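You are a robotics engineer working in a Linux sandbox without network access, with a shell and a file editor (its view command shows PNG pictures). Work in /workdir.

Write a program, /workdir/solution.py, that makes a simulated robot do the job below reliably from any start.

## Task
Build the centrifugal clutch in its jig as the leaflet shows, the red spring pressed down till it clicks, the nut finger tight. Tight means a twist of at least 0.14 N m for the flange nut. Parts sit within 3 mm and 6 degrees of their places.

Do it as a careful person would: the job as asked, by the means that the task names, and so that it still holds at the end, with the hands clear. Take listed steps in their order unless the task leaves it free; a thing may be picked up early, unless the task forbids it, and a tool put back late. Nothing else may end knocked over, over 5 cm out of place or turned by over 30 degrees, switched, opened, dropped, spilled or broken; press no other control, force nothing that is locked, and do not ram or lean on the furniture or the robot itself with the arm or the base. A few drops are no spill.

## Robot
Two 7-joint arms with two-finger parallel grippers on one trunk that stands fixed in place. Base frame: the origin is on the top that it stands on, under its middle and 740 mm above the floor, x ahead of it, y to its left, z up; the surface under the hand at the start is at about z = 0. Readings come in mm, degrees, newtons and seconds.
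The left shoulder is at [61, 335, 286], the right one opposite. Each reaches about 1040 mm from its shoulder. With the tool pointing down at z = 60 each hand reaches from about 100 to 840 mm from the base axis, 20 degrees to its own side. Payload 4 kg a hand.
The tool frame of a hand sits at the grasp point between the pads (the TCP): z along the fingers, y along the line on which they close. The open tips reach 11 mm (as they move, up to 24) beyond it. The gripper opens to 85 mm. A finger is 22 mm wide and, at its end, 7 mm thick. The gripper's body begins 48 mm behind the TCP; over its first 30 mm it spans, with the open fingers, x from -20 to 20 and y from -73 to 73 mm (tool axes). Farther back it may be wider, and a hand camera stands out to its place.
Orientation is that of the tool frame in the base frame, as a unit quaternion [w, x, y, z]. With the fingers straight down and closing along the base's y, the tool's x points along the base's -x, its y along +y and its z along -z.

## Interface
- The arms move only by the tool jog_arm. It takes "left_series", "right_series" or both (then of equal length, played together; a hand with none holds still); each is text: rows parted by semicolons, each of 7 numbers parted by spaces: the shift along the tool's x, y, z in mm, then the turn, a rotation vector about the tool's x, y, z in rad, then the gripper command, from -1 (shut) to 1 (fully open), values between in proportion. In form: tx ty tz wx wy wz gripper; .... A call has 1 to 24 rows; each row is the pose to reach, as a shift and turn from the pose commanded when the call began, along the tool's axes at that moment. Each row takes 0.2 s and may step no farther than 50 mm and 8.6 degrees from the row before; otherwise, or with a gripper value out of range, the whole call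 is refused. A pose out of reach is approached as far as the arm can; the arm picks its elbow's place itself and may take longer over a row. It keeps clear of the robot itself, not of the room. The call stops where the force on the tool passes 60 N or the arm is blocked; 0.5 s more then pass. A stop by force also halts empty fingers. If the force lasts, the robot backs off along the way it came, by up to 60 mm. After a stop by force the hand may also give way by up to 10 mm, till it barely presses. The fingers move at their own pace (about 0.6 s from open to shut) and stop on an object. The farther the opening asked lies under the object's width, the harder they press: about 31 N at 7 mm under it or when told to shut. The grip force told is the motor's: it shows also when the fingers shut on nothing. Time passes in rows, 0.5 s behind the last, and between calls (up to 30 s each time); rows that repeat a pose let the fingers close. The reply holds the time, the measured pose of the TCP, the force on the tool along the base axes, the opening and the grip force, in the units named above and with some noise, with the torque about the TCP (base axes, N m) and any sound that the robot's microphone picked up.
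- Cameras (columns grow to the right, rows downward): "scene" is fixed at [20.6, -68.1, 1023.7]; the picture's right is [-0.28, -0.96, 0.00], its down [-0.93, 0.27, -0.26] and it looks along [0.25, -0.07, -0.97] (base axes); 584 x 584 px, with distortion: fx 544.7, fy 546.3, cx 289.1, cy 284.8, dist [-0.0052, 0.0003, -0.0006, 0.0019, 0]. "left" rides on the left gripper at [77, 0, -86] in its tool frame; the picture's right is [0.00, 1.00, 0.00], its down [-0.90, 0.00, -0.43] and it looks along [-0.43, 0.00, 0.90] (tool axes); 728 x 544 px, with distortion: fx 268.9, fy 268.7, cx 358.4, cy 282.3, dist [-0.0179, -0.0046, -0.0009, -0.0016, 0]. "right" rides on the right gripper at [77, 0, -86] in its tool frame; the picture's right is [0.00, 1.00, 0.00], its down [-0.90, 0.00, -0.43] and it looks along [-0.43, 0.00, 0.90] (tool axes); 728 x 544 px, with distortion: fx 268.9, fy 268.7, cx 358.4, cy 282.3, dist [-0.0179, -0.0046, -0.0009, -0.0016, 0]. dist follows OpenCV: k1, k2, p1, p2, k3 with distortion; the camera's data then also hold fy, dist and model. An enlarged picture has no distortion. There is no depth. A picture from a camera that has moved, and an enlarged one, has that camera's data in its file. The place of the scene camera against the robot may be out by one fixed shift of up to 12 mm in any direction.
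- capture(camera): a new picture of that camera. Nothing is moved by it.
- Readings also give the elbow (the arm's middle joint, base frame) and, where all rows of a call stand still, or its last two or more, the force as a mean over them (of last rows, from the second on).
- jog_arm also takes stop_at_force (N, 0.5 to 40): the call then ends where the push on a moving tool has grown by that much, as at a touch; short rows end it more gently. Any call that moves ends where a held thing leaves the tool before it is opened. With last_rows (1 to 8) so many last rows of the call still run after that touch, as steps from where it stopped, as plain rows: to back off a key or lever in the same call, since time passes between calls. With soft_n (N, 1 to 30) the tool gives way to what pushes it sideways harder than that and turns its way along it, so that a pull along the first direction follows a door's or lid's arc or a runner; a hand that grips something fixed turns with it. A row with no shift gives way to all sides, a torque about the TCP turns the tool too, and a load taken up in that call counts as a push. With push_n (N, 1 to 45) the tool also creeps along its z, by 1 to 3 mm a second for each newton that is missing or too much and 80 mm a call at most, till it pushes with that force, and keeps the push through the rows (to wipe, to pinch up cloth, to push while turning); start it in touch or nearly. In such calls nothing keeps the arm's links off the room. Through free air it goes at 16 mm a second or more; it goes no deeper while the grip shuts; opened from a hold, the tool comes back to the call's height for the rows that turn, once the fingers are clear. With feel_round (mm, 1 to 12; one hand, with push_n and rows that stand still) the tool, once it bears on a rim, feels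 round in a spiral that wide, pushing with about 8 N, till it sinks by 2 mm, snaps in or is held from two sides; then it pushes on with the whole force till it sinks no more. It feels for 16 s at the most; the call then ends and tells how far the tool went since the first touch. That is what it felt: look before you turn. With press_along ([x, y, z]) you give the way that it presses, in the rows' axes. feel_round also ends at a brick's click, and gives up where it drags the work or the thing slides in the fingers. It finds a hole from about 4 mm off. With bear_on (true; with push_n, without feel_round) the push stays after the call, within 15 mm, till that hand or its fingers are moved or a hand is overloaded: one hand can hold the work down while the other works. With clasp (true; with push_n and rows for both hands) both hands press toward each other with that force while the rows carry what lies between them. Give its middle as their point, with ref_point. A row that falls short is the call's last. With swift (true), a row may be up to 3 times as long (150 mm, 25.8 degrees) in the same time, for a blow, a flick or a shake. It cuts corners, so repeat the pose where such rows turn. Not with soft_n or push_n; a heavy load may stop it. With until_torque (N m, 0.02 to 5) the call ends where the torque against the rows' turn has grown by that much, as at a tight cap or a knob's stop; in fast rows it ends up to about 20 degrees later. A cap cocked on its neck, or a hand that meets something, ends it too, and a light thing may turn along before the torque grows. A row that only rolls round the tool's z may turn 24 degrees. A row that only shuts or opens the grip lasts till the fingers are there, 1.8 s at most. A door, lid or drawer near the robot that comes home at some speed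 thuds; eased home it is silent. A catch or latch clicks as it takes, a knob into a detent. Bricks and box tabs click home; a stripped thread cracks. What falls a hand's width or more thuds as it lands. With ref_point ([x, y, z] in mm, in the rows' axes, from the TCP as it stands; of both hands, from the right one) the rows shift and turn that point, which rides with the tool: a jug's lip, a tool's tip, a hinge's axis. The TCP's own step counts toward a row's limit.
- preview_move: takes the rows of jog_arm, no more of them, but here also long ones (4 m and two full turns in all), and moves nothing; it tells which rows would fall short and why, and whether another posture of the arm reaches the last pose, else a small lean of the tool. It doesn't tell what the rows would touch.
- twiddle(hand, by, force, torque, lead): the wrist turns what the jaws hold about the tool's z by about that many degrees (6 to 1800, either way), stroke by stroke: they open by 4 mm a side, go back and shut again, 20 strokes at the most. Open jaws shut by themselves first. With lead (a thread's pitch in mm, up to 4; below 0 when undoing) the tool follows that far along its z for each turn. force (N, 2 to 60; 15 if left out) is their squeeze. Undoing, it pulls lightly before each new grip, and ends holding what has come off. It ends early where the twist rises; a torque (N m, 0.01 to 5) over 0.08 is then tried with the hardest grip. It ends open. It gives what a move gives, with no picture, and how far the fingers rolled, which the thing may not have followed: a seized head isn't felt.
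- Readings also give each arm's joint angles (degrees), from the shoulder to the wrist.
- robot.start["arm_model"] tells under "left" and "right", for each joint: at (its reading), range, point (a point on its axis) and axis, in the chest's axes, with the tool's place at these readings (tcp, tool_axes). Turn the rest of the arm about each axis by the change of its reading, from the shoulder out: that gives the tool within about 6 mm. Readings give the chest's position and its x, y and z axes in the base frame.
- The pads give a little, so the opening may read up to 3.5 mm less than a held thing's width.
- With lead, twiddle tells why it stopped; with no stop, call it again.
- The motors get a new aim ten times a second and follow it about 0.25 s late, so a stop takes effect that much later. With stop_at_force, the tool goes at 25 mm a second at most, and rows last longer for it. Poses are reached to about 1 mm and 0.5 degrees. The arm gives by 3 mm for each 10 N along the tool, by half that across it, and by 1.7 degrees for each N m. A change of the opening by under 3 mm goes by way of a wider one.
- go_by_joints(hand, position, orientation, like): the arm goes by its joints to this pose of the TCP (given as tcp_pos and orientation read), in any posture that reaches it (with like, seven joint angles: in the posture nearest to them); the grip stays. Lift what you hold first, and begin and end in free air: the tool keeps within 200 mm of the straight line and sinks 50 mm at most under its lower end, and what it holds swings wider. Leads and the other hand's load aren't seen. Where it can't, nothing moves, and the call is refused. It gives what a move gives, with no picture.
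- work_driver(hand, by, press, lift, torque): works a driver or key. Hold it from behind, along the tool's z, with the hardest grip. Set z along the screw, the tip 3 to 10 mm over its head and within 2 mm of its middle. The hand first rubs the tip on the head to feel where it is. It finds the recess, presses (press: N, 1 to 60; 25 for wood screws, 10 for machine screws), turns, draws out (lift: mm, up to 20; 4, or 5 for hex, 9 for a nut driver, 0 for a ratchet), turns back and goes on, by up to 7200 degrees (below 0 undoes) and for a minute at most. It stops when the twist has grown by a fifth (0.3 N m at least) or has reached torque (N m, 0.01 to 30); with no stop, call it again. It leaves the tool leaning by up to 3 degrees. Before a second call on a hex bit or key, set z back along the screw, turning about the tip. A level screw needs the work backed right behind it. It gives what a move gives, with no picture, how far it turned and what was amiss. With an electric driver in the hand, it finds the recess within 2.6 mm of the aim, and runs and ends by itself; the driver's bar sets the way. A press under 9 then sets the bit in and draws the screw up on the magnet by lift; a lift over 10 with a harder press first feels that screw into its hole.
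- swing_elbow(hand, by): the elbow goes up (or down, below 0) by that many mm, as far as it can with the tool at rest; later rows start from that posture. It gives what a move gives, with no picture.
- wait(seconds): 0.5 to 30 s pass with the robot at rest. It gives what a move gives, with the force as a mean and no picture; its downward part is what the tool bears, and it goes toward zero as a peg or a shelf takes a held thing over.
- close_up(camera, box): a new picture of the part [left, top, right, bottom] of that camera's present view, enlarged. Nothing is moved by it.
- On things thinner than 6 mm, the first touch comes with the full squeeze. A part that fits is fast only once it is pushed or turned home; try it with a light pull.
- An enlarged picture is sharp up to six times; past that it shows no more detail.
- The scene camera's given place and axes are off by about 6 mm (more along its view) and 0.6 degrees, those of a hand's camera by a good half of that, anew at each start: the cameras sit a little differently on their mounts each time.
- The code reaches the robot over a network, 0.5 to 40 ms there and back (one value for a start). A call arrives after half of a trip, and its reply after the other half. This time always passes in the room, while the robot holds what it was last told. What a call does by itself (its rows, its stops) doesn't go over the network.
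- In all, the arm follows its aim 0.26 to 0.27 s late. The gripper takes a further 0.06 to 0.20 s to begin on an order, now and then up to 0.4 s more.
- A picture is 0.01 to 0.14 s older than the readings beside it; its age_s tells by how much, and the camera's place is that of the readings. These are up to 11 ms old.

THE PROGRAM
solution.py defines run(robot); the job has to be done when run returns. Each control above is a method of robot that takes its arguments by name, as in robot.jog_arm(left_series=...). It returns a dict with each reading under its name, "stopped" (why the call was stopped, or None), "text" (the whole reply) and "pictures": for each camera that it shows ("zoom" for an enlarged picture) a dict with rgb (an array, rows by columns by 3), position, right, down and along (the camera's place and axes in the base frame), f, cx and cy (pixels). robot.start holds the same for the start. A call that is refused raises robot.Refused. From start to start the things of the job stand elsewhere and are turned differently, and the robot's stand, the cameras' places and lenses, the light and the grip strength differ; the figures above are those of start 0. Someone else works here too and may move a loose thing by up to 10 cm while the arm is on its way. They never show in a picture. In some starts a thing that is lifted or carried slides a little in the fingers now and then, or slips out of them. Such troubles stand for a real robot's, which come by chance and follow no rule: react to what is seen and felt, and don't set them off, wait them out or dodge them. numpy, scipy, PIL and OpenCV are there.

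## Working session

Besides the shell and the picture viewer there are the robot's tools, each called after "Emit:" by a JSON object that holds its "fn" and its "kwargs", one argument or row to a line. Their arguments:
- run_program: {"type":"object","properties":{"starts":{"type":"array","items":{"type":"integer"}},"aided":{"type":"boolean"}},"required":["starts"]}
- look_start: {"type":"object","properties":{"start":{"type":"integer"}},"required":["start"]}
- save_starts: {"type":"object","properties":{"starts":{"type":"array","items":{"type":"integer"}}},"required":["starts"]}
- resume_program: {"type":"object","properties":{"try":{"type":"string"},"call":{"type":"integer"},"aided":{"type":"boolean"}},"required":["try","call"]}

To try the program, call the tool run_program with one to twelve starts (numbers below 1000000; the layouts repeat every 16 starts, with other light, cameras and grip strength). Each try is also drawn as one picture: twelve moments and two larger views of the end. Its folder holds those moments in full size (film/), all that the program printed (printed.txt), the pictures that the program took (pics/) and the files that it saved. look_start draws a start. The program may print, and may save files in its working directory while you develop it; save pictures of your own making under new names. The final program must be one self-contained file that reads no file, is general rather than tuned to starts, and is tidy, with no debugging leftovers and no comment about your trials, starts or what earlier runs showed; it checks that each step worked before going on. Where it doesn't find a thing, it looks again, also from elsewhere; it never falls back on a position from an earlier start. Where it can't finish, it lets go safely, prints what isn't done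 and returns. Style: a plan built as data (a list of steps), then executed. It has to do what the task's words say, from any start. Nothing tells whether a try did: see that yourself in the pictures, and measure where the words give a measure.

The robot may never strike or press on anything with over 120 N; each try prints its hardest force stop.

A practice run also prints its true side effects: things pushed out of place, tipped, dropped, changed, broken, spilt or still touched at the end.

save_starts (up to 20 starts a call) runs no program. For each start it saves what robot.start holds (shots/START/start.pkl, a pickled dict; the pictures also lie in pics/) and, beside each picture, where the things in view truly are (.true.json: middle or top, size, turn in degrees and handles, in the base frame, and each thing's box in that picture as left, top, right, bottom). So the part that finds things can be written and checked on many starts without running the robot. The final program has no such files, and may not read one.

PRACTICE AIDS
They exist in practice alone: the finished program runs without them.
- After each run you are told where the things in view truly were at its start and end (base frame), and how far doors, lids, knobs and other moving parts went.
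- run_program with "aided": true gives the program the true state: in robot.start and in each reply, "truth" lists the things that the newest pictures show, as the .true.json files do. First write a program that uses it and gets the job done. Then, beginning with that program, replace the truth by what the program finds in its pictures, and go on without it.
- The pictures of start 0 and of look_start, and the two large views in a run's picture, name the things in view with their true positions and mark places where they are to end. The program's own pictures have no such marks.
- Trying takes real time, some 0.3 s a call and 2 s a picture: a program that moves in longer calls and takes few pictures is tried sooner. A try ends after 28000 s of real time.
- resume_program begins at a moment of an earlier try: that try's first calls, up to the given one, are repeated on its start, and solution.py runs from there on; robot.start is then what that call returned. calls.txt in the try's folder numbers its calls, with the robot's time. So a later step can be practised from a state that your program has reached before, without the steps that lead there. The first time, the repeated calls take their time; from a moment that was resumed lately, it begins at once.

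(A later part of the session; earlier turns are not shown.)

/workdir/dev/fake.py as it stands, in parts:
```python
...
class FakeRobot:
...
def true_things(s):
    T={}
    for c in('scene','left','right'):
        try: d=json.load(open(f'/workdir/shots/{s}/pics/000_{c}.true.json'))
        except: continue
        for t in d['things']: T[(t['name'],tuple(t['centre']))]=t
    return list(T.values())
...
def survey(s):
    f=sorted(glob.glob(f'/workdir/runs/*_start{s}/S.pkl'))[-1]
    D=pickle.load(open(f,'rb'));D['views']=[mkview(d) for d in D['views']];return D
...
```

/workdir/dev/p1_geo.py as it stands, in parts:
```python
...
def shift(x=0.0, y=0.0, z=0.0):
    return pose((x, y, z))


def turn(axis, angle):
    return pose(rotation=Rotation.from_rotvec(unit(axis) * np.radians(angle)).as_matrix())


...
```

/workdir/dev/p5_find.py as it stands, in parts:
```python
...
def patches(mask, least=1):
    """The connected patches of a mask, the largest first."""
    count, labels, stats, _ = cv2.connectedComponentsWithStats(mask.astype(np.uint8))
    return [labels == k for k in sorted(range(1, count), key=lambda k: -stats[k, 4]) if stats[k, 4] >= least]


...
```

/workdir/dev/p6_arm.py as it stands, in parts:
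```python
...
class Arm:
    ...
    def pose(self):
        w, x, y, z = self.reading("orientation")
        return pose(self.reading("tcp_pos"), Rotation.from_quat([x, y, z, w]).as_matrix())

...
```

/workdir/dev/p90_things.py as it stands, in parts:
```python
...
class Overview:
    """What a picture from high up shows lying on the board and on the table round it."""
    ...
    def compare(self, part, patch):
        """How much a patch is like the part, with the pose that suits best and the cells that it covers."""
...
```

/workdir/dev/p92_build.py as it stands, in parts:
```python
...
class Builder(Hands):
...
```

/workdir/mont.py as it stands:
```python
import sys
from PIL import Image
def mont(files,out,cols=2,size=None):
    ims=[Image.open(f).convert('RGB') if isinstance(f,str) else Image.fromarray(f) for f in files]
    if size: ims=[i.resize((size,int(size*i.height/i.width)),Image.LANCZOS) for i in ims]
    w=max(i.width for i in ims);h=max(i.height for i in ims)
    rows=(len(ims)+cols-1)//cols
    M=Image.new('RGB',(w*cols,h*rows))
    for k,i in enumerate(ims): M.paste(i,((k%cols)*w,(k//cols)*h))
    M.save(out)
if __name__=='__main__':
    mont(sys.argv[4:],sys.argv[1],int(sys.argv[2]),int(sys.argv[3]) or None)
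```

```bash
cd /workdir/dev; cat p8_job.py p90_things.py
```

```text
# ---------------------------------------------------------------- getting to know the place

class Bench:
    """The robot at its bench: it knows where things are, and looks again when in doubt."""

    def __init__(self, robot):
        self.link = Link(robot)
        self.arms = [Arm(self.link, "left"), Arm(self.link, "right")]
        self.room = Room(self.arms)

    def first_look(self):
        """Finds the board roughly, and parks the arms."""
        pictures = self.link.readings["pictures"]
        views = [View(pictures["scene"])]
        for arm in self.arms:
            views.append(View(pictures[arm.name]))
            views[-1].tool = arm.pose
        self.room.board = find_board(views)
        for yaw in (0, 90, 180) if self.room.board is None else ():
            for arm in self.arms:
                tool = tool_pose((*arm.shoulder[:2] + polar(380, -15 * arm.sense), 380), yaw * arm.sense)
                arm.follow(arm.sweep(arm.pose, tool), rest=1)
                views.append(arm.photo(apply(arm.pose, 400 * Z), 1000))
            views.append(View(self.link.call("capture", camera="scene")["pictures"]["scene"]))
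            self.room.board = find_board(views)
            if self.room.board is not None:
                break
        if self.room.board is None:
            raise Trouble("the board is nowhere to be seen")
        for arm in self.arms:
            self.park(arm)

    def park(self, arm):
        """Chooses a resting place high up to the arm's own side, and goes there with the elbow on top."""
        for bearing in arm.sense * np.array([25, 10, 0, -10, -20]):
            home = tool_pose((*arm.shoulder[:2] + polar(300, bearing), 345), bearing + 90 * arm.sense)
            if self.room.clearance(arm, home, OPEN) > 5:
                break
        arm.home = home
        x, y, z, w = Rotation.from_matrix(home[:3, :3]).as_quat()
        try:
            self.link.call("go_by_joints", hand=arm.name, position=home[:3, 3].tolist(), orientation=[w, x, y, z],
                           like=arm.posture(home)[0].tolist())
        except self.link.Refused:
            arm.follow(arm.sweep(arm.pose, home))
            arm.raise_elbow()

    def arms_for(self, point):
        """The arms, the one better placed for this point first."""
        return sorted(self.arms, key=lambda arm: abs(norm(point[:2] - arm.shoulder[:2]) - 330)
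                      + 90 * (norm(arm.pose[:3, 3] - arm.home[:3, 3]) < 15))

    def look(self, arm, point, half, unlike=None, **sight):
        """A picture that reaches `half` mm round a point, from above or from another side than the view `unlike`;
        None if the arm finds no place for it."""
        above, nearest = (17, 370) if half > 100 else (4, 175 + half / 2)
        options = []
        for roll, tilt, more in itertools.product(range(40, 321, 20), (0, -12, -25, -35, 22), (0, 55, 120, 220)):
            tool = arm.aimed(point, roll, 25 - above + tilt, nearest + more, above)
            eye = apply(tool, arm.mount[:3, 3])
            if unlike is None or angle_between(eye - point, unlike.eye - point) > 23:
                turning = np.degrees(norm(untwist(inverse(arm.pose) @ tool)[3:]))
                options.append((more + 0.3 * turning + 2 * abs(tilt + (25 if unlike else 0)), eye, tool))
        usable = (tool for _, eye, tool in sorted(options, key=lambda option: option[0])
                  if arm.slack(tool) > 0 and (half > 100 or self.room.in_sight(eye, point, **sight))
                  and self.room.clearance(arm, tool, arm.grip) > 5)
        for tool in itertools.islice(usable, 12):
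            if self.room.travel(arm, tool):
                return arm.photo(point, half)
        return None

    def overview(self, point, half=190):
        views = (self.look(arm, point, half) for arm in self.arms_for(point))
        return next(filter(None, views), None)

    def board_tiles(self):
        tiles = apply(self.room.board, [(x, y, 0) for x, y in ((-240, -90), (-240, 90), (0, 90), (0, -90), (240, -90), (240, 90))])
        return tiles if tiles[0][1] < tiles[-1][1] else tiles[::-1]

    def learn_place(self):
        """Measures the board, the jig and the leaflet, and calibrates both hand cameras. Gives views of it all."""
        room = self.room
        self.first_look()
        for across in (0, 80, -80):
            view = self.overview(apply(room.board, (0, across, 0)), 1000)
            if view:
                room.board = fit(BOARD, room.board, [view], (12, 8, 5, 3), shifts=(30, 30, 0), turns=(0, 0, 5))
                room.jig = find_back_plate(view, room.board)
            if room.jig is not None:
                break
        else:
            raise Trouble("the back plate is not to be seen in the jig")
        for arm in self.arms_for(room.jig[:3, 3]):
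            self.calibrate(arm)
        views = list(filter(None, map(self.overview, self.board_tiles())))
        room.board = fit(BOARD, room.board, views, (4, 3, 2, 1.4, 1), shifts=(30, 30, 0), turns=(0, 0, 5))
        room.leaflet = find_leaflet(views, room.board)
        return views

    def calibrate(self, arm):
        """Looks at the back plate from several sides to learn how the camera sits on the hand."""
        room, views, places = self.room, [], []
        looks = [(70, 15, 290), (140, 0, 190), (215, 22, 200), (290, 0, 190), (250, 0, 270), (180, 0, 270), (100, 0, 230)]
        if arm.sense < 0:
            looks = [(360 - roll, tilt, distance) for roll, tilt, distance in looks]
        for roll, tilt, distance in looks:
            middle = apply(room.jig, BACK_PLATE.middle)
            tool = arm.aimed(middle, roll, tilt, distance)
            if len(views) == 4 or arm.slack(tool) < 0 or not room.travel(arm, tool):
                continue
            view = arm.photo(middle, 60)
            guesses = [room.jig @ turn(Z, yaw) for yaw in ([0] if views else np.arange(-60, 60, 4))]
            place = slide_to_edges(BACK_PLATE, guesses, [view], 18)[0][1]
            place = fit(BACK_PLATE, place, [view], COARSE + FINE, turns=(1, 1, 5))
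            if agreement(BACK_PLATE, place, [view]) > 0.5:
                room.jig = levelled(pose((*place[:2, 3], BOARD_TOP), place[:3, :3]))
                views.append(view)
                places.append(levelled(place))
        if len(views) < 3:
            raise Trouble(f"the {arm.name} camera doesn't get a good view of the back plate")
        arm.correction, room.jig = calibrate(views, places)


# ---------------------------------------------------------------- loose things

class Thing:
    """Something loose: the part that it seems to be, how it lies, and how much it is like each kind of part."""

    def __init__(self, part, where, likeness=None, views=()):
        self.part, self.where, self.views = part, where, views
        self.likeness = likeness or {part: 1.0}
        self.solid = self.likeness[part] > 0.3
        self.middle = apply(where, part.shape.middle)
        cells = np.argwhere(part.shape.grid[::6, ::6, ::3]) * (6, 6, 3) * part.shape.cell + part.shape.low
        points = apply(where, np.vstack([part.shape.points, cells]))
        points = points[np.argsort(-points[:, 2])]
        tops = points[np.unique(np.round(points[:, :2] / 3.5), axis=0, return_index=True)[1]]
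        self.posts = np.c_[tops[:, :2], np.full(len(tops), 2.0), tops[:, 2]]
        self.radius = np.linalg.norm(tops[:, :2] - self.middle[:2], axis=1).max() + 2

    def distance(self, points):
        distance = post_distance(points, np.array([[*self.middle[:2], self.radius, self.posts[:, 3].max()]]))
        near = distance < 12
        distance[near] = post_distance(points[near], self.posts)
        return distance


def resting(part, rotation, point, floor):
    """The part turned that way, with its middle over the point and its lowest corner on the floor."""
    middle = apply(rotation, part.shape.middle)
    return shift(*(point[:2] - middle[:2]), floor - apply(rotation, part.shape.corners)[:, 2].min()) @ rotation


def rest_turns(part, rests, coarseness=2.6):
    """The ways in which a part may be turned when it lies on a level floor."""
    step = np.clip(np.degrees(coarseness / part.shape.radius), 4, 12)
    axis = np.r_[polar(1, part.pinches[0].heading), 0]
    for rest in rests:
        period = part.period if rest % 180 == 0 else 360
        for yaw in np.linspace(0, period, max(1, int(period / step)), endpoint=False):
            yield turn(Z, yaw) @ turn(axis, rest)


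def face_up(part, where):
    if part.two_faced and where[2, 2] < 0:
        return where @ shift(z=part.height) @ turn(X, 180)
    return where


def distinct(scored, count, angle=20):
    """The best few of the scored poses that are turned differently from each other."""
    chosen = []
    for _, where in scored:
        if len(chosen) < count and all(np.degrees(norm(untwist(inverse(c) @ where)[3:])) > angle for c in chosen):
            chosen.append(where)
    return chosen


def usual_colour(logs, region, stride=5, reach=8):
    """The median of the colour logs of a region round each cell."""
    sparse = np.where(region[..., None], logs, np.nan)[::stride, ::stride]
    padded = np.pad(sparse, ((reach, reach), (reach, reach), (0, 0)), constant_values=np.nan)
    windows = np.lib.stride_tricks.sliding_window_view(padded, (2 * reach + 1,) * 2, (0, 1))[::2, ::2]
    ranked = np.sort(windows.reshape(*windows.shape[:3], -1), -1)
    median = np.take_along_axis(ranked, np.isfinite(ranked).sum(-1, keepdims=True) // 2, -1)[..., 0]
    return cv2.resize(median.astype(np.float32), logs.shape[1::-1], interpolation=cv2.INTER_NEAREST)


def colour_likeness(part, colour):
    return float(np.exp(-0.5 * norm((colour - part.colour) / (0.6, 0.16, 0.22)) ** 2))


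class Overview:
    """What a picture from high up shows lying on the board and on the table round it."""
    CELL = 1.5

    def __init__(self, view, room):
        self.view, self.room = view, room
        middle = apply(inverse(room.board), view.at_height(view.size / 2, 0))[:2]
        self.low = middle - 330
        grid, logs, seen = plan_view(view, room.board, self.low, middle + 330, self.CELL, BOARD_TOP)
        self.cells = apply(room.board, np.dstack([grid, np.full(seen.shape, BOARD_TOP)]))
        coarse = self.cells[::2, ::2].reshape(-1, 3)
        hidden = room.leaflet_distance(coarse) < 1
        for share in (0, 0.04, 0.09, 0.15, 0.22, 0.35, 0.5, 0.7):
            hidden |= post_distance(coarse + share * (view.eye - coarse), room.posts()) < 1
        hidden = hidden.reshape(self.cells[::2, ::2].shape[:2]).repeat(2, 0).repeat(2, 1)
        self.seen = seen & ~hidden[:seen.shape[0], :seen.shape[1]]
        on_board = (np.abs(grid) < BOARD_SIZE / 2).all(-1)
        usual = np.where(on_board[..., None], usual_colour(logs, on_board & self.seen), usual_colour(logs, ~on_board & self.seen))
        bright, red, blue = np.moveaxis(np.nan_to_num(logs - usual), -1, 0)
        self.odd = opened(closed(opened(self.seen & ((np.hypot(red, blue) > 0.075) | (bright > 0.3)), 2), 3), 3)
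        relief = cv2.GaussianBlur(logs[..., 0], (0, 0), 1) - cv2.GaussianBlur(logs[..., 0], (0, 0), 4)
        self.marks = self.cells[on_board & self.seen & (self.odd | (np.abs(relief) > 0.05))][::5, :2]
        tone = board_colour(view, room.board)
        self.colours = None if tone is None else logs - tone

    def shows(self, thing):
        """Whether the picture has the thing's place and what is round it."""
        rim = thing.middle + np.c_[arc(0.7 * thing.radius), np.zeros(60)]
        rim = self.view.at_height(self.view.project(rim), BOARD_TOP)
        cells = np.round((apply(inverse(self.room.board), rim)[:, :2] - self.low) / self.CELL).astype(int)
        return self.seen[tuple(np.clip(cells, 0, len(self.seen) - 1).T)].mean() > 0.9

    def silhouette(self, part, where):
        middle = self.view.at_height(self.view.project(apply(where, part.shape.middle)), BOARD_TOP)
        near = np.linalg.norm(self.cells - middle, axis=2) < 1.3 * part.shape.radius
        eye, cells = apply(inverse(where), self.view.eye), apply(inverse(where), self.cells[near])
        near[near] = part.shape.hides(cells + 40 * unit(cells - eye), eye)
        return near

    def compare(self, part, patch):
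        """How much a patch is like the part, with the pose that suits best and the cells that it covers."""
        middle, radius = cv2.minEnclosingCircle(self.cells[patch][:, :2].astype(np.float32))
        if radius < 0.4 * part.shape.radius:
            return 0.0, None, None
        floor = self.room.floor(np.r_[middle, 0])
        point = self.view.at_height(self.view.project(np.r_[middle, BOARD_TOP]), floor + part.height / 2)
        guesses = [resting(part, rotation, point, floor) for rotation in rest_turns(part, part.rests, 4)]
        reach = np.clip(radius - 0.6 * part.shape.radius, 8, 45)
        best = (0.0, None, None)
        for where in distinct(slide_to_edges(part.shape, guesses, [self.view], reach, 1.0), 2):
            where = fit(part.shape, where, [self.view], (1.4, 1.0, 0.7), shifts=(10, 10, 1), turns=(4, 4, 20))
            covered = self.silhouette(part, where)
            shared = covered & patch
            if shared.sum() > 20:
                score = agreement(part.shape, where, [self.view], 0.6) * shared.sum() / (covered & self.seen).sum()
                score *= (shared.sum() / patch.sum()) ** 0.4
                if self.colours is not None:
                    score *= 0.2 + 0.8 * colour_likeness(part, np.median(self.colours[shared], 0))
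                best = max(best, (1.5 * score, where, covered), key=lambda found: found[0])
        return best

    def things(self, parts):
        things, todo = [], patches(self.odd, 45)
        while todo and len(things) < 25:
            patch = todo.pop(0)
            found = {part: self.compare(part, patch) for part in parts}
            part = max(parts, key=lambda part: found[part][0])
            score, where, covered = found[part]
            if score > 0.04:
                things.append(Thing(part, where, {kind: found[kind][0] for kind in parts if found[kind][0] > 0.04}))
                todo += patches(opened(patch & (cv2.dilate(covered.astype(np.uint8), disc(7)) == 0), 3), 60)
        return things


def recognise(part, point, floor, views, reach=14):
    """The pose near a point at which the part suits the pictures best, and how well it does."""
    shape, best = part.shape, (0.0, None)

    def refine(scored, count):
        fitted = [fit(shape, where, views, (1.4, 1.0, 0.7, 0.5, 0.35)) for where in distinct(scored, count)]
        return max([best, *((agreement(shape, where, views), where) for where in fitted)], key=lambda pair: pair[0])

    guesses = [resting(part, rotation, point, floor) for rotation in rest_turns(part, part.rests)]
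    level = slide_to_edges(shape, guesses, views, reach)
    best = refine(level, 3)
    if level and best[0] < 0.66:
        leans = [turn(np.r_[polar(1, way), 0], lean) for way in range(0, 360, 45) for lean in (14, 28)]
        guesses = [resting(part, lean @ turn(Z, yaw) @ pose(rotation=where[:3, :3]), point, floor)
                   for where in distinct(level, 3) for lean in leans for yaw in ((-6, 0, 6) if part.period else (0,))]
        best = refine(slide_to_edges(shape, guesses, views, reach), 4)
    if best[1] is None:
        return best
    where = fit(shape, best[1], views)
    return agreement(shape, where, views), face_up(part, where)


def trued(part, where, views):
    """A part that lies nearly level is taken to lie quite level."""
    if tilt_of(where) > 3.5:
        return where
    middle = shift(*apply(where, part.shape.middle))
    return fit(part.shape, middle @ swing(where[:3, 2], Z) @ inverse(middle) @ where, views, FINE[2:], turns=(0, 0, 10))


# ---------------------------------------------------------------- ways to hold a part

@dataclass
class Grip:
    """`tool` is the tool's pose in the part's frame when the fingers have closed."""
    pinch: Pinch
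    tool: np.ndarray
    cost: float


def grip_of(pinch, lean=0.0, aside=0.0, shallower=0.0):
    tool = pose(pinch.point) @ turn(Z, pinch.heading - 90) @ DOWN @ turn(Y, lean)
    return tool @ shift(x=pinch.aside + aside, z=pinch.depth - shallower - tip_depth(pinch.width))


def fitting_grips(part):
    return [Grip(pinch, grip_of(pinch, shallower=less), 12 * less)
            for pinch in part.pinches if pinch.for_fitting for less in (0, 0.6, 1.2)]


def other_grips(part, where):
    """Grips from any side that come from above and touch the part with the pads alone."""
    grips = []
    for pinch, lean in itertools.product(part.pinches, range(-180, 180, 10)):
        slant = angle_between((where @ grip_of(pinch, lean))[:3, 2], -Z)
        for aside, less in itertools.product((0, -4, 4, -7, 7), (0, 1.2, -2)) if slant < 62 else ():
            tool = grip_of(pinch, lean, aside - pinch.aside, less)
            if not part.shape.contains(apply(tool, hand_points(round(pinch.width + 3))[:, :3])).any():
                grips.append(Grip(pinch, tool, 0.3 * slant + 2 * abs(aside) + 4 * abs(less) + 20 * (not pinch.for_fitting)))
    return grips
```

```bash
cd /workdir/dev; cat p91_hands.py p92_build.py; cat lib.py fake.py debug.py main_aided.py
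```

```text
# ---------------------------------------------------------------- looking, taking and putting down

@dataclass
class Way:
    """How to take a part, and where it is to go from there."""
    arm: Arm
    grip: Grip
    opening: float
    goal: np.ndarray
    to_jig: bool


class Hands(Bench):
    """Finds loose parts, takes them and puts them down."""
    SURE = 0.5

    def survey(self, views):
        """Brings the list of loose things up to date with views from high up."""
        sights = [Overview(view, self.room) for view in views if view]
        self.room.marks = np.vstack([self.room.marks, *(sight.marks for sight in sights)])
        things = [thing for thing in self.room.things if not any(sight.shows(thing) for sight in sights)]
        things += [thing for sight in sights for thing in sight.things(self.wanted)]
        self.room.things = []
        for thing in sorted(things, key=lambda thing: -thing.likeness[thing.part]):
            if all(norm(thing.middle[:2] - other.middle[:2]) > max(12, 0.5 * other.radius) for other in self.room.things):
                self.room.things.append(thing)

    def inspect(self, thing, part):
        """Looks at a thing from two sides; if it is such a part, notes how it lies."""
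        point, half = thing.middle, part.shape.radius + 26
        for arm in self.arms_for(point):
            first = self.look(arm, point, half, but=[thing])
            second = first and self.look(arm, point, half, unlike=first, but=[thing])
            if second:
                score, where = recognise(part, point, self.room.floor(point), [first, second])
                self.note("inspect", part.name, arm.name, score, where, [first, second], part)
                if score > self.SURE:
                    thing.views = [first, second]
                    thing.lies(part, trued(part, where, thing.views))
                    return True
                break
        thing.likeness.pop(part, None)
        return False

    def find(self, part):
        """A loose part of this kind, just looked at."""
        for sweep in range(4):
            if sweep:
                self.survey(sweep)
            while any(part in thing.likeness for thing in self.room.things):
                thing = max(self.room.things, key=lambda thing: thing.likeness.get(part, -1))
                if self.inspect(thing, part):
                    return thing
        raise Trouble(f"no {part.name} is to be seen")

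    def room_to_take(self, arm, thing, grip, least):
        """The opening with which the hand gets round the thing with this grip, or None."""
        tool = thing.where @ grip.tool
        before = tool @ shift(z=-30)
        if min(arm.slack(tool), arm.slack(before)) < 0:
            return None
        if self.room.clearance(arm, tool, grip.pinch.width, but=[thing]) >= least:
            for extra in (14, 9, 5):
                opening = min(grip.pinch.width + extra, OPEN)
                if all(self.room.clearance(arm, t, opening, but=[thing]) >= least for t in (tool, before)):
                    return opening
        return None

    def ways_to_jig(self, thing, seats, least):
        """Ways that take the part straight to one of its seats."""
        options = [(grip.cost + 30 * rank - min(arm.slack(thing.where @ grip.tool), 30)
                    + 0.05 * np.degrees(norm(untwist(inverse(arm.pose) @ thing.where @ grip.tool)[3:])), arm, grip)
                   for rank, arm in enumerate(self.arms_for(thing.middle)) for grip in fitting_grips(thing.part)]
        for _, arm, grip in sorted(options, key=lambda option: option[0]):
            opening = self.room_to_take(arm, thing, grip, least)
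            seat = opening and self.best_seat(arm, grip.tool, grip.pinch.width, seats)
            if seat is not None:
                yield Way(arm, grip, opening, seat, True)

    def best_seat(self, arm, tool_in_part, width, seats):
        """The seat at which a hand that holds the part like this has most room; None if it has none."""
        best = (-np.inf, None)
        for seat in seats:
            tool = seat @ tool_in_part
            slack = min(arm.slack(tool), arm.slack(shift(z=70) @ tool))
            if slack > 0:
                room = self.room.clearance(arm, tool, min(width + 7, OPEN), at_jig=True)
                turning = np.degrees(norm(untwist(inverse(arm.pose) @ tool)[3:]))
                score = 20 * min(room, 2.5) + min(slack, 30) - 0.05 * turning
                if room > 0 and score > best[0]:
                    best = (score, seat)
        return best[1]

    def free_spots(self, thing):
        """Places on the board with room all round, those nearest to the jig first."""
        grid = [(x, y, BOARD_TOP) for x in range(-240, 241, 20) for y in range(-100, 101, 20)]
        spots = apply(self.room.board, grid)
        room = post_distance(spots, self.room.posts([thing])) - thing.part.shape.radius
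        cost = np.linalg.norm(spots - self.room.jig[:3, 3], axis=1) / 8 - np.minimum(room, 70)
        cost -= np.minimum(self.room.leaflet_distance(spots), 150) / 4
        chosen = []
        for spot in spots[np.argsort(cost)]:
            if len(chosen) < 4 and all(norm(spot - other) > 70 for other in chosen):
                chosen.append(spot)
        return chosen

    def ways_to_spot(self, thing, least):
        """Ways that lay the part down afresh: upright if that can be done, else on a side nearer to upright."""
        part, spots = thing.part, self.free_spots(thing)
        grips = other_grips(part, thing.where)
        for rest in (rest for rest in part.rests if rest == 0 or abs(rest) < tilt_of(thing.where) - 40):
            options = []
            for grip, sign in itertools.product(grips, (1, -1) if rest else (1,)):
                tipped = turn(grip.tool[:3, 1], sign * rest)
                slant = angle_between((tipped @ grip.tool)[:3, 2], -Z)
                if slant < 62:
                    options += [(grip.cost + 0.3 * slant + 30 * rank, arm, grip, tipped)
                                for rank, arm in enumerate(self.arms_for(thing.middle))]
            for _, arm, grip, tipped in sorted(options, key=lambda option: option[0]):
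                opening = self.room_to_take(arm, thing, grip, least)
                goal = opening and self.best_spot(arm, thing, grip, tipped, spots)
                if goal is not None:
                    yield Way(arm, grip, opening, goal, False)

    def best_spot(self, arm, thing, grip, tipped, spots):
        """Where, and turned how, the part is best laid down; None if the hand has no room for it."""
        for spot in spots:
            goals = [resting(thing.part, turn(Z, yaw) @ tipped, spot, BOARD_TOP) for yaw in range(0, 360, 30)]
            for goal in sorted(goals, key=lambda goal: -arm.slack(goal @ grip.tool))[:5]:
                tool = shift(z=1) @ goal @ grip.tool
                if min(arm.slack(tool), arm.slack(shift(z=60) @ tool)) > 5 and all(
                        self.room.clearance(arm, tool, min(grip.pinch.width + extra, OPEN), but=[thing]) > 0 for extra in (0, 12)):
                    return goal
        return None

    def ways(self, thing, seats):
        for least in (0.0, -1.5, -4.0):
            if tilt_of(thing.where) < 45:
                yield from itertools.islice(self.ways_to_jig(thing, seats, least), 5)
            yield from itertools.islice(self.ways_to_spot(thing, least), 8)

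    def take(self, thing, seats):
        """Takes the part and lifts it; gives the way chosen and the part's pose in the tool's frame."""
        part = thing.part
        for way in self.ways(thing, seats):
            tool = thing.where @ way.grip.tool
            way.arm.set_grip(way.opening)
            if self.room.travel(way.arm, shift(z=12) @ tool @ shift(z=-22), but=[thing], then=[tool]):
                break
        else:
            raise Trouble(f"neither hand can get at the {part.name}")
        arm, width = way.arm, way.grip.pinch.width
        view = arm.photo(thing.middle, part.shape.radius + 14)
        seen = fit(part.shape, thing.where, [view], shifts=(1, 1, 0.3), turns=(0.5, 0.5, 2))
        self.note("before", part.name, f"{arm.name} jig={way.to_jig} open={way.opening} {yaw_and_lean(tool)}", agreement(part.shape, seen, [view]), seen, [view], part)
        if agreement(part.shape, seen, [view]) < self.SURE - 0.1:
            raise Trouble(f"the {part.name} is no longer where it was")
        thing.lies(part, trued(part, fit(part.shape, seen, [*thing.views, view], FINE[2:]), [*thing.views, view]))
        tool = thing.where @ way.grip.tool
        arm.go_exactly(tool @ shift(z=-22), within=0.5)
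        stopped = arm.follow([tool], pace=4, stop_at_force=6) or arm.go_exactly(tool, within=0.3, stop_at_force=6)
        short = norm(arm.pose[:3, 3] - tool[:3, 3])
        if stopped and short > 1.5:
            arm.follow([arm.pose @ shift(z=-40)])
            raise Trouble(f"the fingers met something beside the {part.name}")
        arm.set_grip(width - 10)
        held = inverse(arm.pose) @ thing.where
        held[1, 3] -= apply(held, way.grip.pinch.point)[1]
        print("   closed", arm.opening, width, arm.reading("gripper_force"), arm.reading("contact_force"), short, stopped)
        if not self.holds(arm, width):
            self.let_go(arm, way.opening)
            raise Trouble(f"the fingers didn't close on the {part.name} as they should")
        self.room.things.remove(thing)
        arm.follow([shift(z=4) @ arm.pose, shift(z=35) @ arm.pose @ shift(z=-15)], pace=12)
        return way, held

    def holds(self, arm, width):
        return -4.5 < arm.opening - width < 2.5

    def let_go(self, arm, opening, rise=45):
        arm.set_grip(opening)
        arm.follow([arm.pose @ shift(z=-12), shift(z=rise - 12) @ arm.pose @ shift(z=-12)], pace=15)

    def see_in_hand(self, arm, part, held, screens=()):
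        """The part's pose in the tool's frame as the hand's camera shows it."""
        view = arm.photo(apply(arm.pose @ held, part.shape.middle), part.shape.radius + 16)
        view.screens += screens
        axes, where = view.tool[:3, :3], view.tool @ held
        kept = fit(part.shape, where, [view], shifts=(0.6, 0.4, 0.1), turns=(0.2, 0.3, 1.5), axes=axes)
        slid = fit(part.shape, where, [view], COARSE + FINE, shifts=(4, 0.4, 4), turns=(1, 8, 4), axes=axes)
        scores = [agreement(part.shape, where, [view]) for where in (kept, slid)]
        print("   in hand", np.round(scores, 2), *(untwist(inverse(view.tool) @ w @ inverse(held)) * [1, 1, 1, 57, 57, 57] for w in (kept, slid)), arm.opening)
        where = slid if scores[1] > scores[0] + 0.04 else kept
        self.note("held", part.name, arm.name, max(scores), where, [view], part)
        return inverse(view.tool) @ where

    def lay_down(self, way, part, held):
        """Lays a held part on its free spot."""
        arm, load = way.arm, apply(held, part.shape.corners[::7])
        if not self.room.travel(arm, shift(z=25) @ way.goal @ inverse(held), load, then=[way.goal @ inverse(held)]):
            raise Trouble(f"there is no way to lay the {part.name} down")
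        held = self.see_in_hand(arm, part, held)
        tool = way.goal @ inverse(held)
        arm.go_exactly(shift(z=10) @ tool, within=0.5)
        arm.follow([shift(z=-3) @ tool], pace=1.5, stop_at_force=3)
        thing = Thing(None, 0, 0)
        thing.lies(part, arm.pose @ held)
        self.room.things.append(thing)
        self.let_go(arm, way.grip.pinch.width + 12)


# ---------------------------------------------------------------- building

@dataclass
class Step:
    """One part to fit. `seat` is the height of its underside when it is home, `entry` where it meets its pin or
    the shaft; `turns` are the ways it may face, and `finish` names what is done once it is on."""
    name: str
    part: Part
    seat: float
    entry: float
    turns: tuple
    finish: str = "release"


class Builder(Hands):
    def __init__(self, robot):
        super().__init__(robot)
        self.stack = []

    def seats(self, step):
        taken = [heading(place[:3, 0]) for part, place in self.stack if part is step.part]
        return [self.room.jig @ turn(Z, yaw) @ shift(z=step.seat) for yaw in step.turns
                if all(abs(wrap(yaw - other)) > 30 for other in taken)]

    def screens(self):
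        return [(BACK_PLATE, self.room.jig), *((part.shape, self.room.jig @ place) for part, place in self.stack)]

    def do(self, step):
        for _ in range(8):
            try:
                thing = self.find(step.part)
                way, held = self.take(thing, self.seats(step))
                if not way.to_jig:
                    self.lay_down(way, step.part, held)
                    continue
                self.put_on(step, way, held)
                return
            except Trouble as trouble:
                print(f"{step.name}: {trouble}")
        raise Trouble("too many tries")

    def put_on(self, step, way, held):
        arm, part, room = way.arm, step.part, self.room
        place = inverse(room.jig) @ way.goal

        def tool_at(height):
            return shift(z=height - step.seat) @ room.jig @ place @ inverse(held)

        if not room.travel(arm, tool_at(SHAFT_TOP + 14), apply(held, part.shape.corners[::7]), then=[tool_at(step.seat)]):
            raise Trouble(f"there is no way to the jig with the {part.name}")
        held = self.see_in_hand(arm, part, held, self.screens())
        view = arm.photo(apply(room.jig, (0, 0, 65)), 50)
        view.screens += self.screens()[1:] + [(part.shape, view.tool @ held)]
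        jig = fit(BACK_PLATE, room.jig, [view], shifts=(1, 1, 0), turns=(0, 0, 2))
        print("   jig", untwist(inverse(room.jig) @ jig) * [1, 1, 1, 57, 57, 57], agreement(BACK_PLATE, jig, [view]))
        self.note("jig", part.name, arm.name, agreement(BACK_PLATE, jig, [view]), jig, [view], Part("", BACK_PLATE, "", 0, 0, []))
        if len(self.stack) < 4:
            room.jig = jig
        arm.go_exactly(tool_at(SHAFT_TOP + 6), within=0.5)
        arm.go_exactly(tool_at(step.entry + 3))
        stopped = arm.follow([tool_at(step.seat - 2)], pace=2.2, stop_at_force=5)
        height = (inverse(room.jig) @ arm.pose @ held)[2, 3]
        print("   down", stopped, "over seat", round(height - step.seat, 2), arm.reading("contact_force"), arm.opening, untwist(inverse(tool_at(height)) @ arm.pose) * [1, 1, 1, 57, 57, 57])
        self.see_in_hand(arm, part, held, self.screens())
        getattr(self, step.finish)(step, way)
        self.stack.append((part, place))
        views = [self.look(arm, apply(room.jig @ place, part.shape.middle), part.shape.radius + 16)]
        views.append(self.look(arm, apply(room.jig @ place, part.shape.middle), part.shape.radius + 16, unlike=views[0]))

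    def release(self, step, way):
        self.let_go(way.arm, way.grip.pinch.width + 7, rise=SHAFT_TOP + 15 - step.seat)

    def press(self, step, way):
        arm = way.arm
        for k in range(3):
            reply = arm.jog([(0, 0, 0.7 * k, 0, 0, 0) for k in range(1, 14)], stop_at_force=12 + 10 * k)
            print(reply["text"])
            if "click" in reply["text"]:
                break
        self.release(step, way)

    def screw(self, step, way):
        arm = way.arm
        for k in range(3):
            reply = self.link.call("twiddle", hand=arm.name, by=1800, lead=THREAD_PITCH, torque=NUT_TORQUE)
            print(reply["text"])
            if "twist" in reply["text"]:
                break
        self.release(step, way)


ANY_TURN = tuple(range(0, 360, 15))
PLAN = [
    Step("first shoe", SHOE, PLATE_TOP, TALL_PIN_TOP, THIRDS),
    Step("second shoe", SHOE, PLATE_TOP, TALL_PIN_TOP, THIRDS),
    Step("third shoe", SHOE, PLATE_TOP, TALL_PIN_TOP, THIRDS),
    Step("red spring", SPRING, 49.3, TALL_PIN_TOP, ANY_TURN, "press"),
    Step("cover", COVER, HUB_TOP, SHAFT_TOP, THIRDS),
    Step("spacer", SPACER, 57.6, SHAFT_TOP, ANY_TURN),
    Step("bush", BUSH, 65.5, SHAFT_TOP, ANY_TURN),
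    Step("drum", DRUM, 40.0, SHAFT_TOP - 25, ANY_TURN),
    Step("washer", WASHER, 83.5, SHAFT_TOP, ANY_TURN),
    Step("flange nut", NUT, 86.0, SHAFT_TOP, ANY_TURN, "screw"),
]
import glob,pickle,time,sys,os
for f in sorted(glob.glob('/workdir/dev/p[0-9]*_*.py')): exec(compile(open(f).read(),f,'exec'))
np.set_printoptions(precision=2,suppress=True,linewidth=200)
def truth(link):
    T={}
    for t in link.readings.get('truth',[]): T.setdefault(t['name'].split()[-1],[]).append(np.array(t['centre']))
    return T
def aimcam(A,P,yaw,tilt,dist):
    t=turn(Z,yaw)@turn(Y,tilt)@DOWN
    c=(t@A.mount)
    t[:3,3]=np.array(P)-c[:3,2]*dist-c[:3,3]
    return t
exec(open('/workdir/dev/lib.py').read())
import json
sys.path.insert(0,'/workdir')
from mont import mont
class FakeRobot:
    class Refused(Exception): pass
    def __init__(s,n): s.start=pickle.load(open(f'/workdir/shots/{n}/start.pkl','rb'))
def true_things(s):
    T={}
    for c in('scene','left','right'):
        try: d=json.load(open(f'/workdir/shots/{s}/pics/000_{c}.true.json'))
        except: continue
        for t in d['things']: T[(t['name'],tuple(t['centre']))]=t
    return list(T.values())
def mkview(d):
    v=View.__new__(View);v.__dict__.update(d);v.tones={};v.screens=[];return v
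def survey(s):
    f=sorted(glob.glob(f'/workdir/runs/*_start{s}/S.pkl'))[-1]
    D=pickle.load(open(f,'rb'));D['views']=[mkview(d) for d in D['views']];return D
def draw(view,items):
    im=view.rgb.copy()
    for sh,wh in items:
        _,px,_=view.outline(sh,wh)
        for p in px: cv2.circle(im,(int(round(p[0]*16)),int(round(p[1]*16))),14,(0,255,255),-1,cv2.LINE_AA,4)
    return im
T0=time.time()
def draw(view,items):
    im=view.rgb.copy()
    for sh,wh in items:
        _,px,_=view.outline(sh,wh)
        for p in px: cv2.circle(im,(int(round(p[0]*16)),int(round(p[1]*16))),14,(0,255,255),-1,cv2.LINE_AA,4)
    return im
def dump(v): return {k:x for k,x in v.__dict__.items() if k not in('tones','screens')}
COUNT=[0];CALLS=[0]
def note(self,what,name,arm,score,where,views,part):
    COUNT[0]+=1
    mid=None if where is None else apply(where,part.shape.middle)
    print(f'{COUNT[0]:3d} c{CALLS[0]} t{time.time()-T0:.0f} {what} {name} {arm} score {score:.2f} at',mid,'tilt',None if where is None else round(tilt_of(where),1))
    ims=[draw(v,[] if where is None else [(part.shape,where)]) for v in views]
    cv2.imwrite(f'n{COUNT[0]:03d}_{what}_{name}.jpg',np.hstack(ims)[...,::-1])
    pickle.dump(dict(views=[dump(v) for v in views],where=where,part=part.name,opening=[a.opening for a in self.arms],arm=arm,jig=self.room.jig),open(f'n{COUNT[0]:03d}_{what}_{name}.pkl','wb'))
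    room=self.room
    pickle.dump(dict(board=room.board,jig=room.jig,leaflet=room.leaflet,home=[a.home for a in self.arms],corr=[a.correction for a in self.arms],told=[(a.told_mount,a.lever) for a in self.arms],stack=[(p.name,w) for p,w in self.stack]),open(f'state{CALLS[0]:04d}.pkl','wb'))
Bench.note=note
_call=Link.call
def call(self,name,**a):
    r=_call(self,name,**a);CALLS[0]+=1
    for t in r.get('truth',[]): SEEN[tuple(np.round(np.array(t['centre'])/6))]=t
    return r
Link.call=call
SEEN={}
def truth_survey(self,sweep=0):
    if sweep: 
        self.link.call('capture',camera='scene')
    names={p.name:p for p in PARTS}
    self.room.things=[]
    for t in (self.link.readings.get('truth',[]) if sweep else SEEN.values()):
        p=names.get(t['name'].split()[-1]);c=np.array(t['centre'],float)
        if p and norm(c[:2]-self.room.jig[:2,3])>45 and all(norm(c-o.middle)>10 for o in self.room.things):
            self.room.things.append(Thing(c+np.r_[np.random.randn(2)*2,0],p.shape.radius,c[2]+p.height/2,{p:1.0}))
exec(open('/workdir/dev/lib.py').read())
exec(open('/workdir/dev/debug.py').read())
Bench.survey=truth_survey
def run(robot):
    b=Builder(robot)
    b.learn_place()
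    print(untwist(b.room.board)*[1,1,1,57,57,57],None if b.room.leaflet is None else untwist(b.room.leaflet)*[1,1,1,57,57,57],untwist(b.room.jig)*[1,1,1,57,57,57])
    pickle.dump(dict(views=[dump(v) for v in b.views],board=b.room.board,jig=b.room.jig,leaflet=b.room.leaflet),open('S.pkl','wb'))
    b.survey()
    for step in PLAN:
        print('==',step.name)
        b.do(step)
```

```bash
cd /workdir; cat > /tmp/b.py <<'EOF'
import os
os.environ['OMP_NUM_THREADS']='1';os.environ['OPENBLAS_NUM_THREADS']='1'
exec(open('/workdir/dev/fake.py').read())
import cProfile,pstats
s=int(sys.argv[1])
D=survey(s);b=Builder(FakeRobot(s));r=b.room;r.board=D['board'];r.jig=D['jig']
print(len(D['views']),[v.rgb.shape for v in D['views']])
V=[D['views'][k] for k in(0,1,3,4)]
t=[t for t in true_things(s) if 'leaflet' in t['name']][0]
r.leaflet=pose((*t['centre'][:2],0))@turn(Z,t['yaw'])@shift(y=-96.5)
ims=[]
for v in V:
    t0=time.time();o=Overview(v,r);P=patches(o.odd,45);print(time.time()-t0,len(P),[int(p.sum()) for p in P])
    ims+= [v.rgb,np.dstack([o.odd*255,o.odd*255,o.seen*120]).astype(np.uint8)]
mont(ims,'/tmp/m.png',4)
pr=cProfile.Profile();pr.enable()
for part in PARTS:
    t0=time.time();x=o.compare(part,P[0]);print(part.name,round(time.time()-t0,2),x[0])
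pr.disable();pstats.Stats(pr).sort_stats('cumtime').print_stats(14)
EOF
timeout 200 python3 /tmp/b.py 0 2>&1 | cut -c1-170
```

```text
6 [(543, 728, 3), (543, 728, 3), (543, 728, 3), (543, 728, 3), (543, 728, 3), (543, 728, 3)]
0.7862274646759033 6 [954, 478, 449, 431, 95, 50]
0.7834551334381104 4 [577, 508, 253, 226]
0.5711629390716553 6 [2221, 601, 221, 203, 150, 116]
0.7645936012268066 2 [146, 88]
shoe 0.0 0.0
spring 0.06 0.0
cover 0.0 0.0
spacer 0.24 0.07092047869369
bush 0.34 0.5784988804547319
drum 0.0 0.0
washer 0.08 0.05414152787089141
nut 0.45 0.1880883613684135
         173205 function calls (172847 primitive calls) in 1.176 seconds

   Ordered by: cumulative time
   List reduced from 247 to 14 due to restriction <14>

   ncalls  tottime  percall  cumtime  percall filename:lineno(function)
        8    0.010    0.001    1.176    0.147 /workdir/dev/p90_things.py:111(compare)
        5    0.009    0.002    0.659    0.132 /workdir/dev/p5_find.py:157(slide_to_edges)
      135    0.011    0.000    0.577    0.004 /workdir/dev/p4_view.py:58(outline)
      208    0.001    0.000    0.568    0.003 /workdir/dev/p5_find.py:164(<genexpr>)
      104    0.145    0.001    0.568    0.005 /workdir/dev/p5_find.py:138(best_shift)
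      135    0.037    0.000    0.399    0.003 /workdir/dev/p2_shape.py:103(edges)
       31    0.028    0.001    0.290    0.009 /workdir/dev/p4_view.py:70(match)
      143    0.102    0.001    0.246    0.002 /workdir/dev/p2_shape.py:89(hides)
        8    0.000    0.000    0.231    0.029 /workdir/dev/p4_view.py:149(fit)
        8    0.015    0.002    0.229    0.029 /workdir/dev/p4_view.py:121(settle)
        7    0.000    0.000    0.151    0.022 /workdir/dev/p4_view.py:167(agreement)
       24    0.000    0.000    0.143    0.006 /workdir/dev/p4_view.py:157(matches_at)
       48    0.000    0.000    0.143    0.003 /workdir/dev/p4_view.py:158(<genexpr>)
      750    0.111    0.000    0.132    0.000 /workdir/dev/p1_geo.py:49(unit)
```

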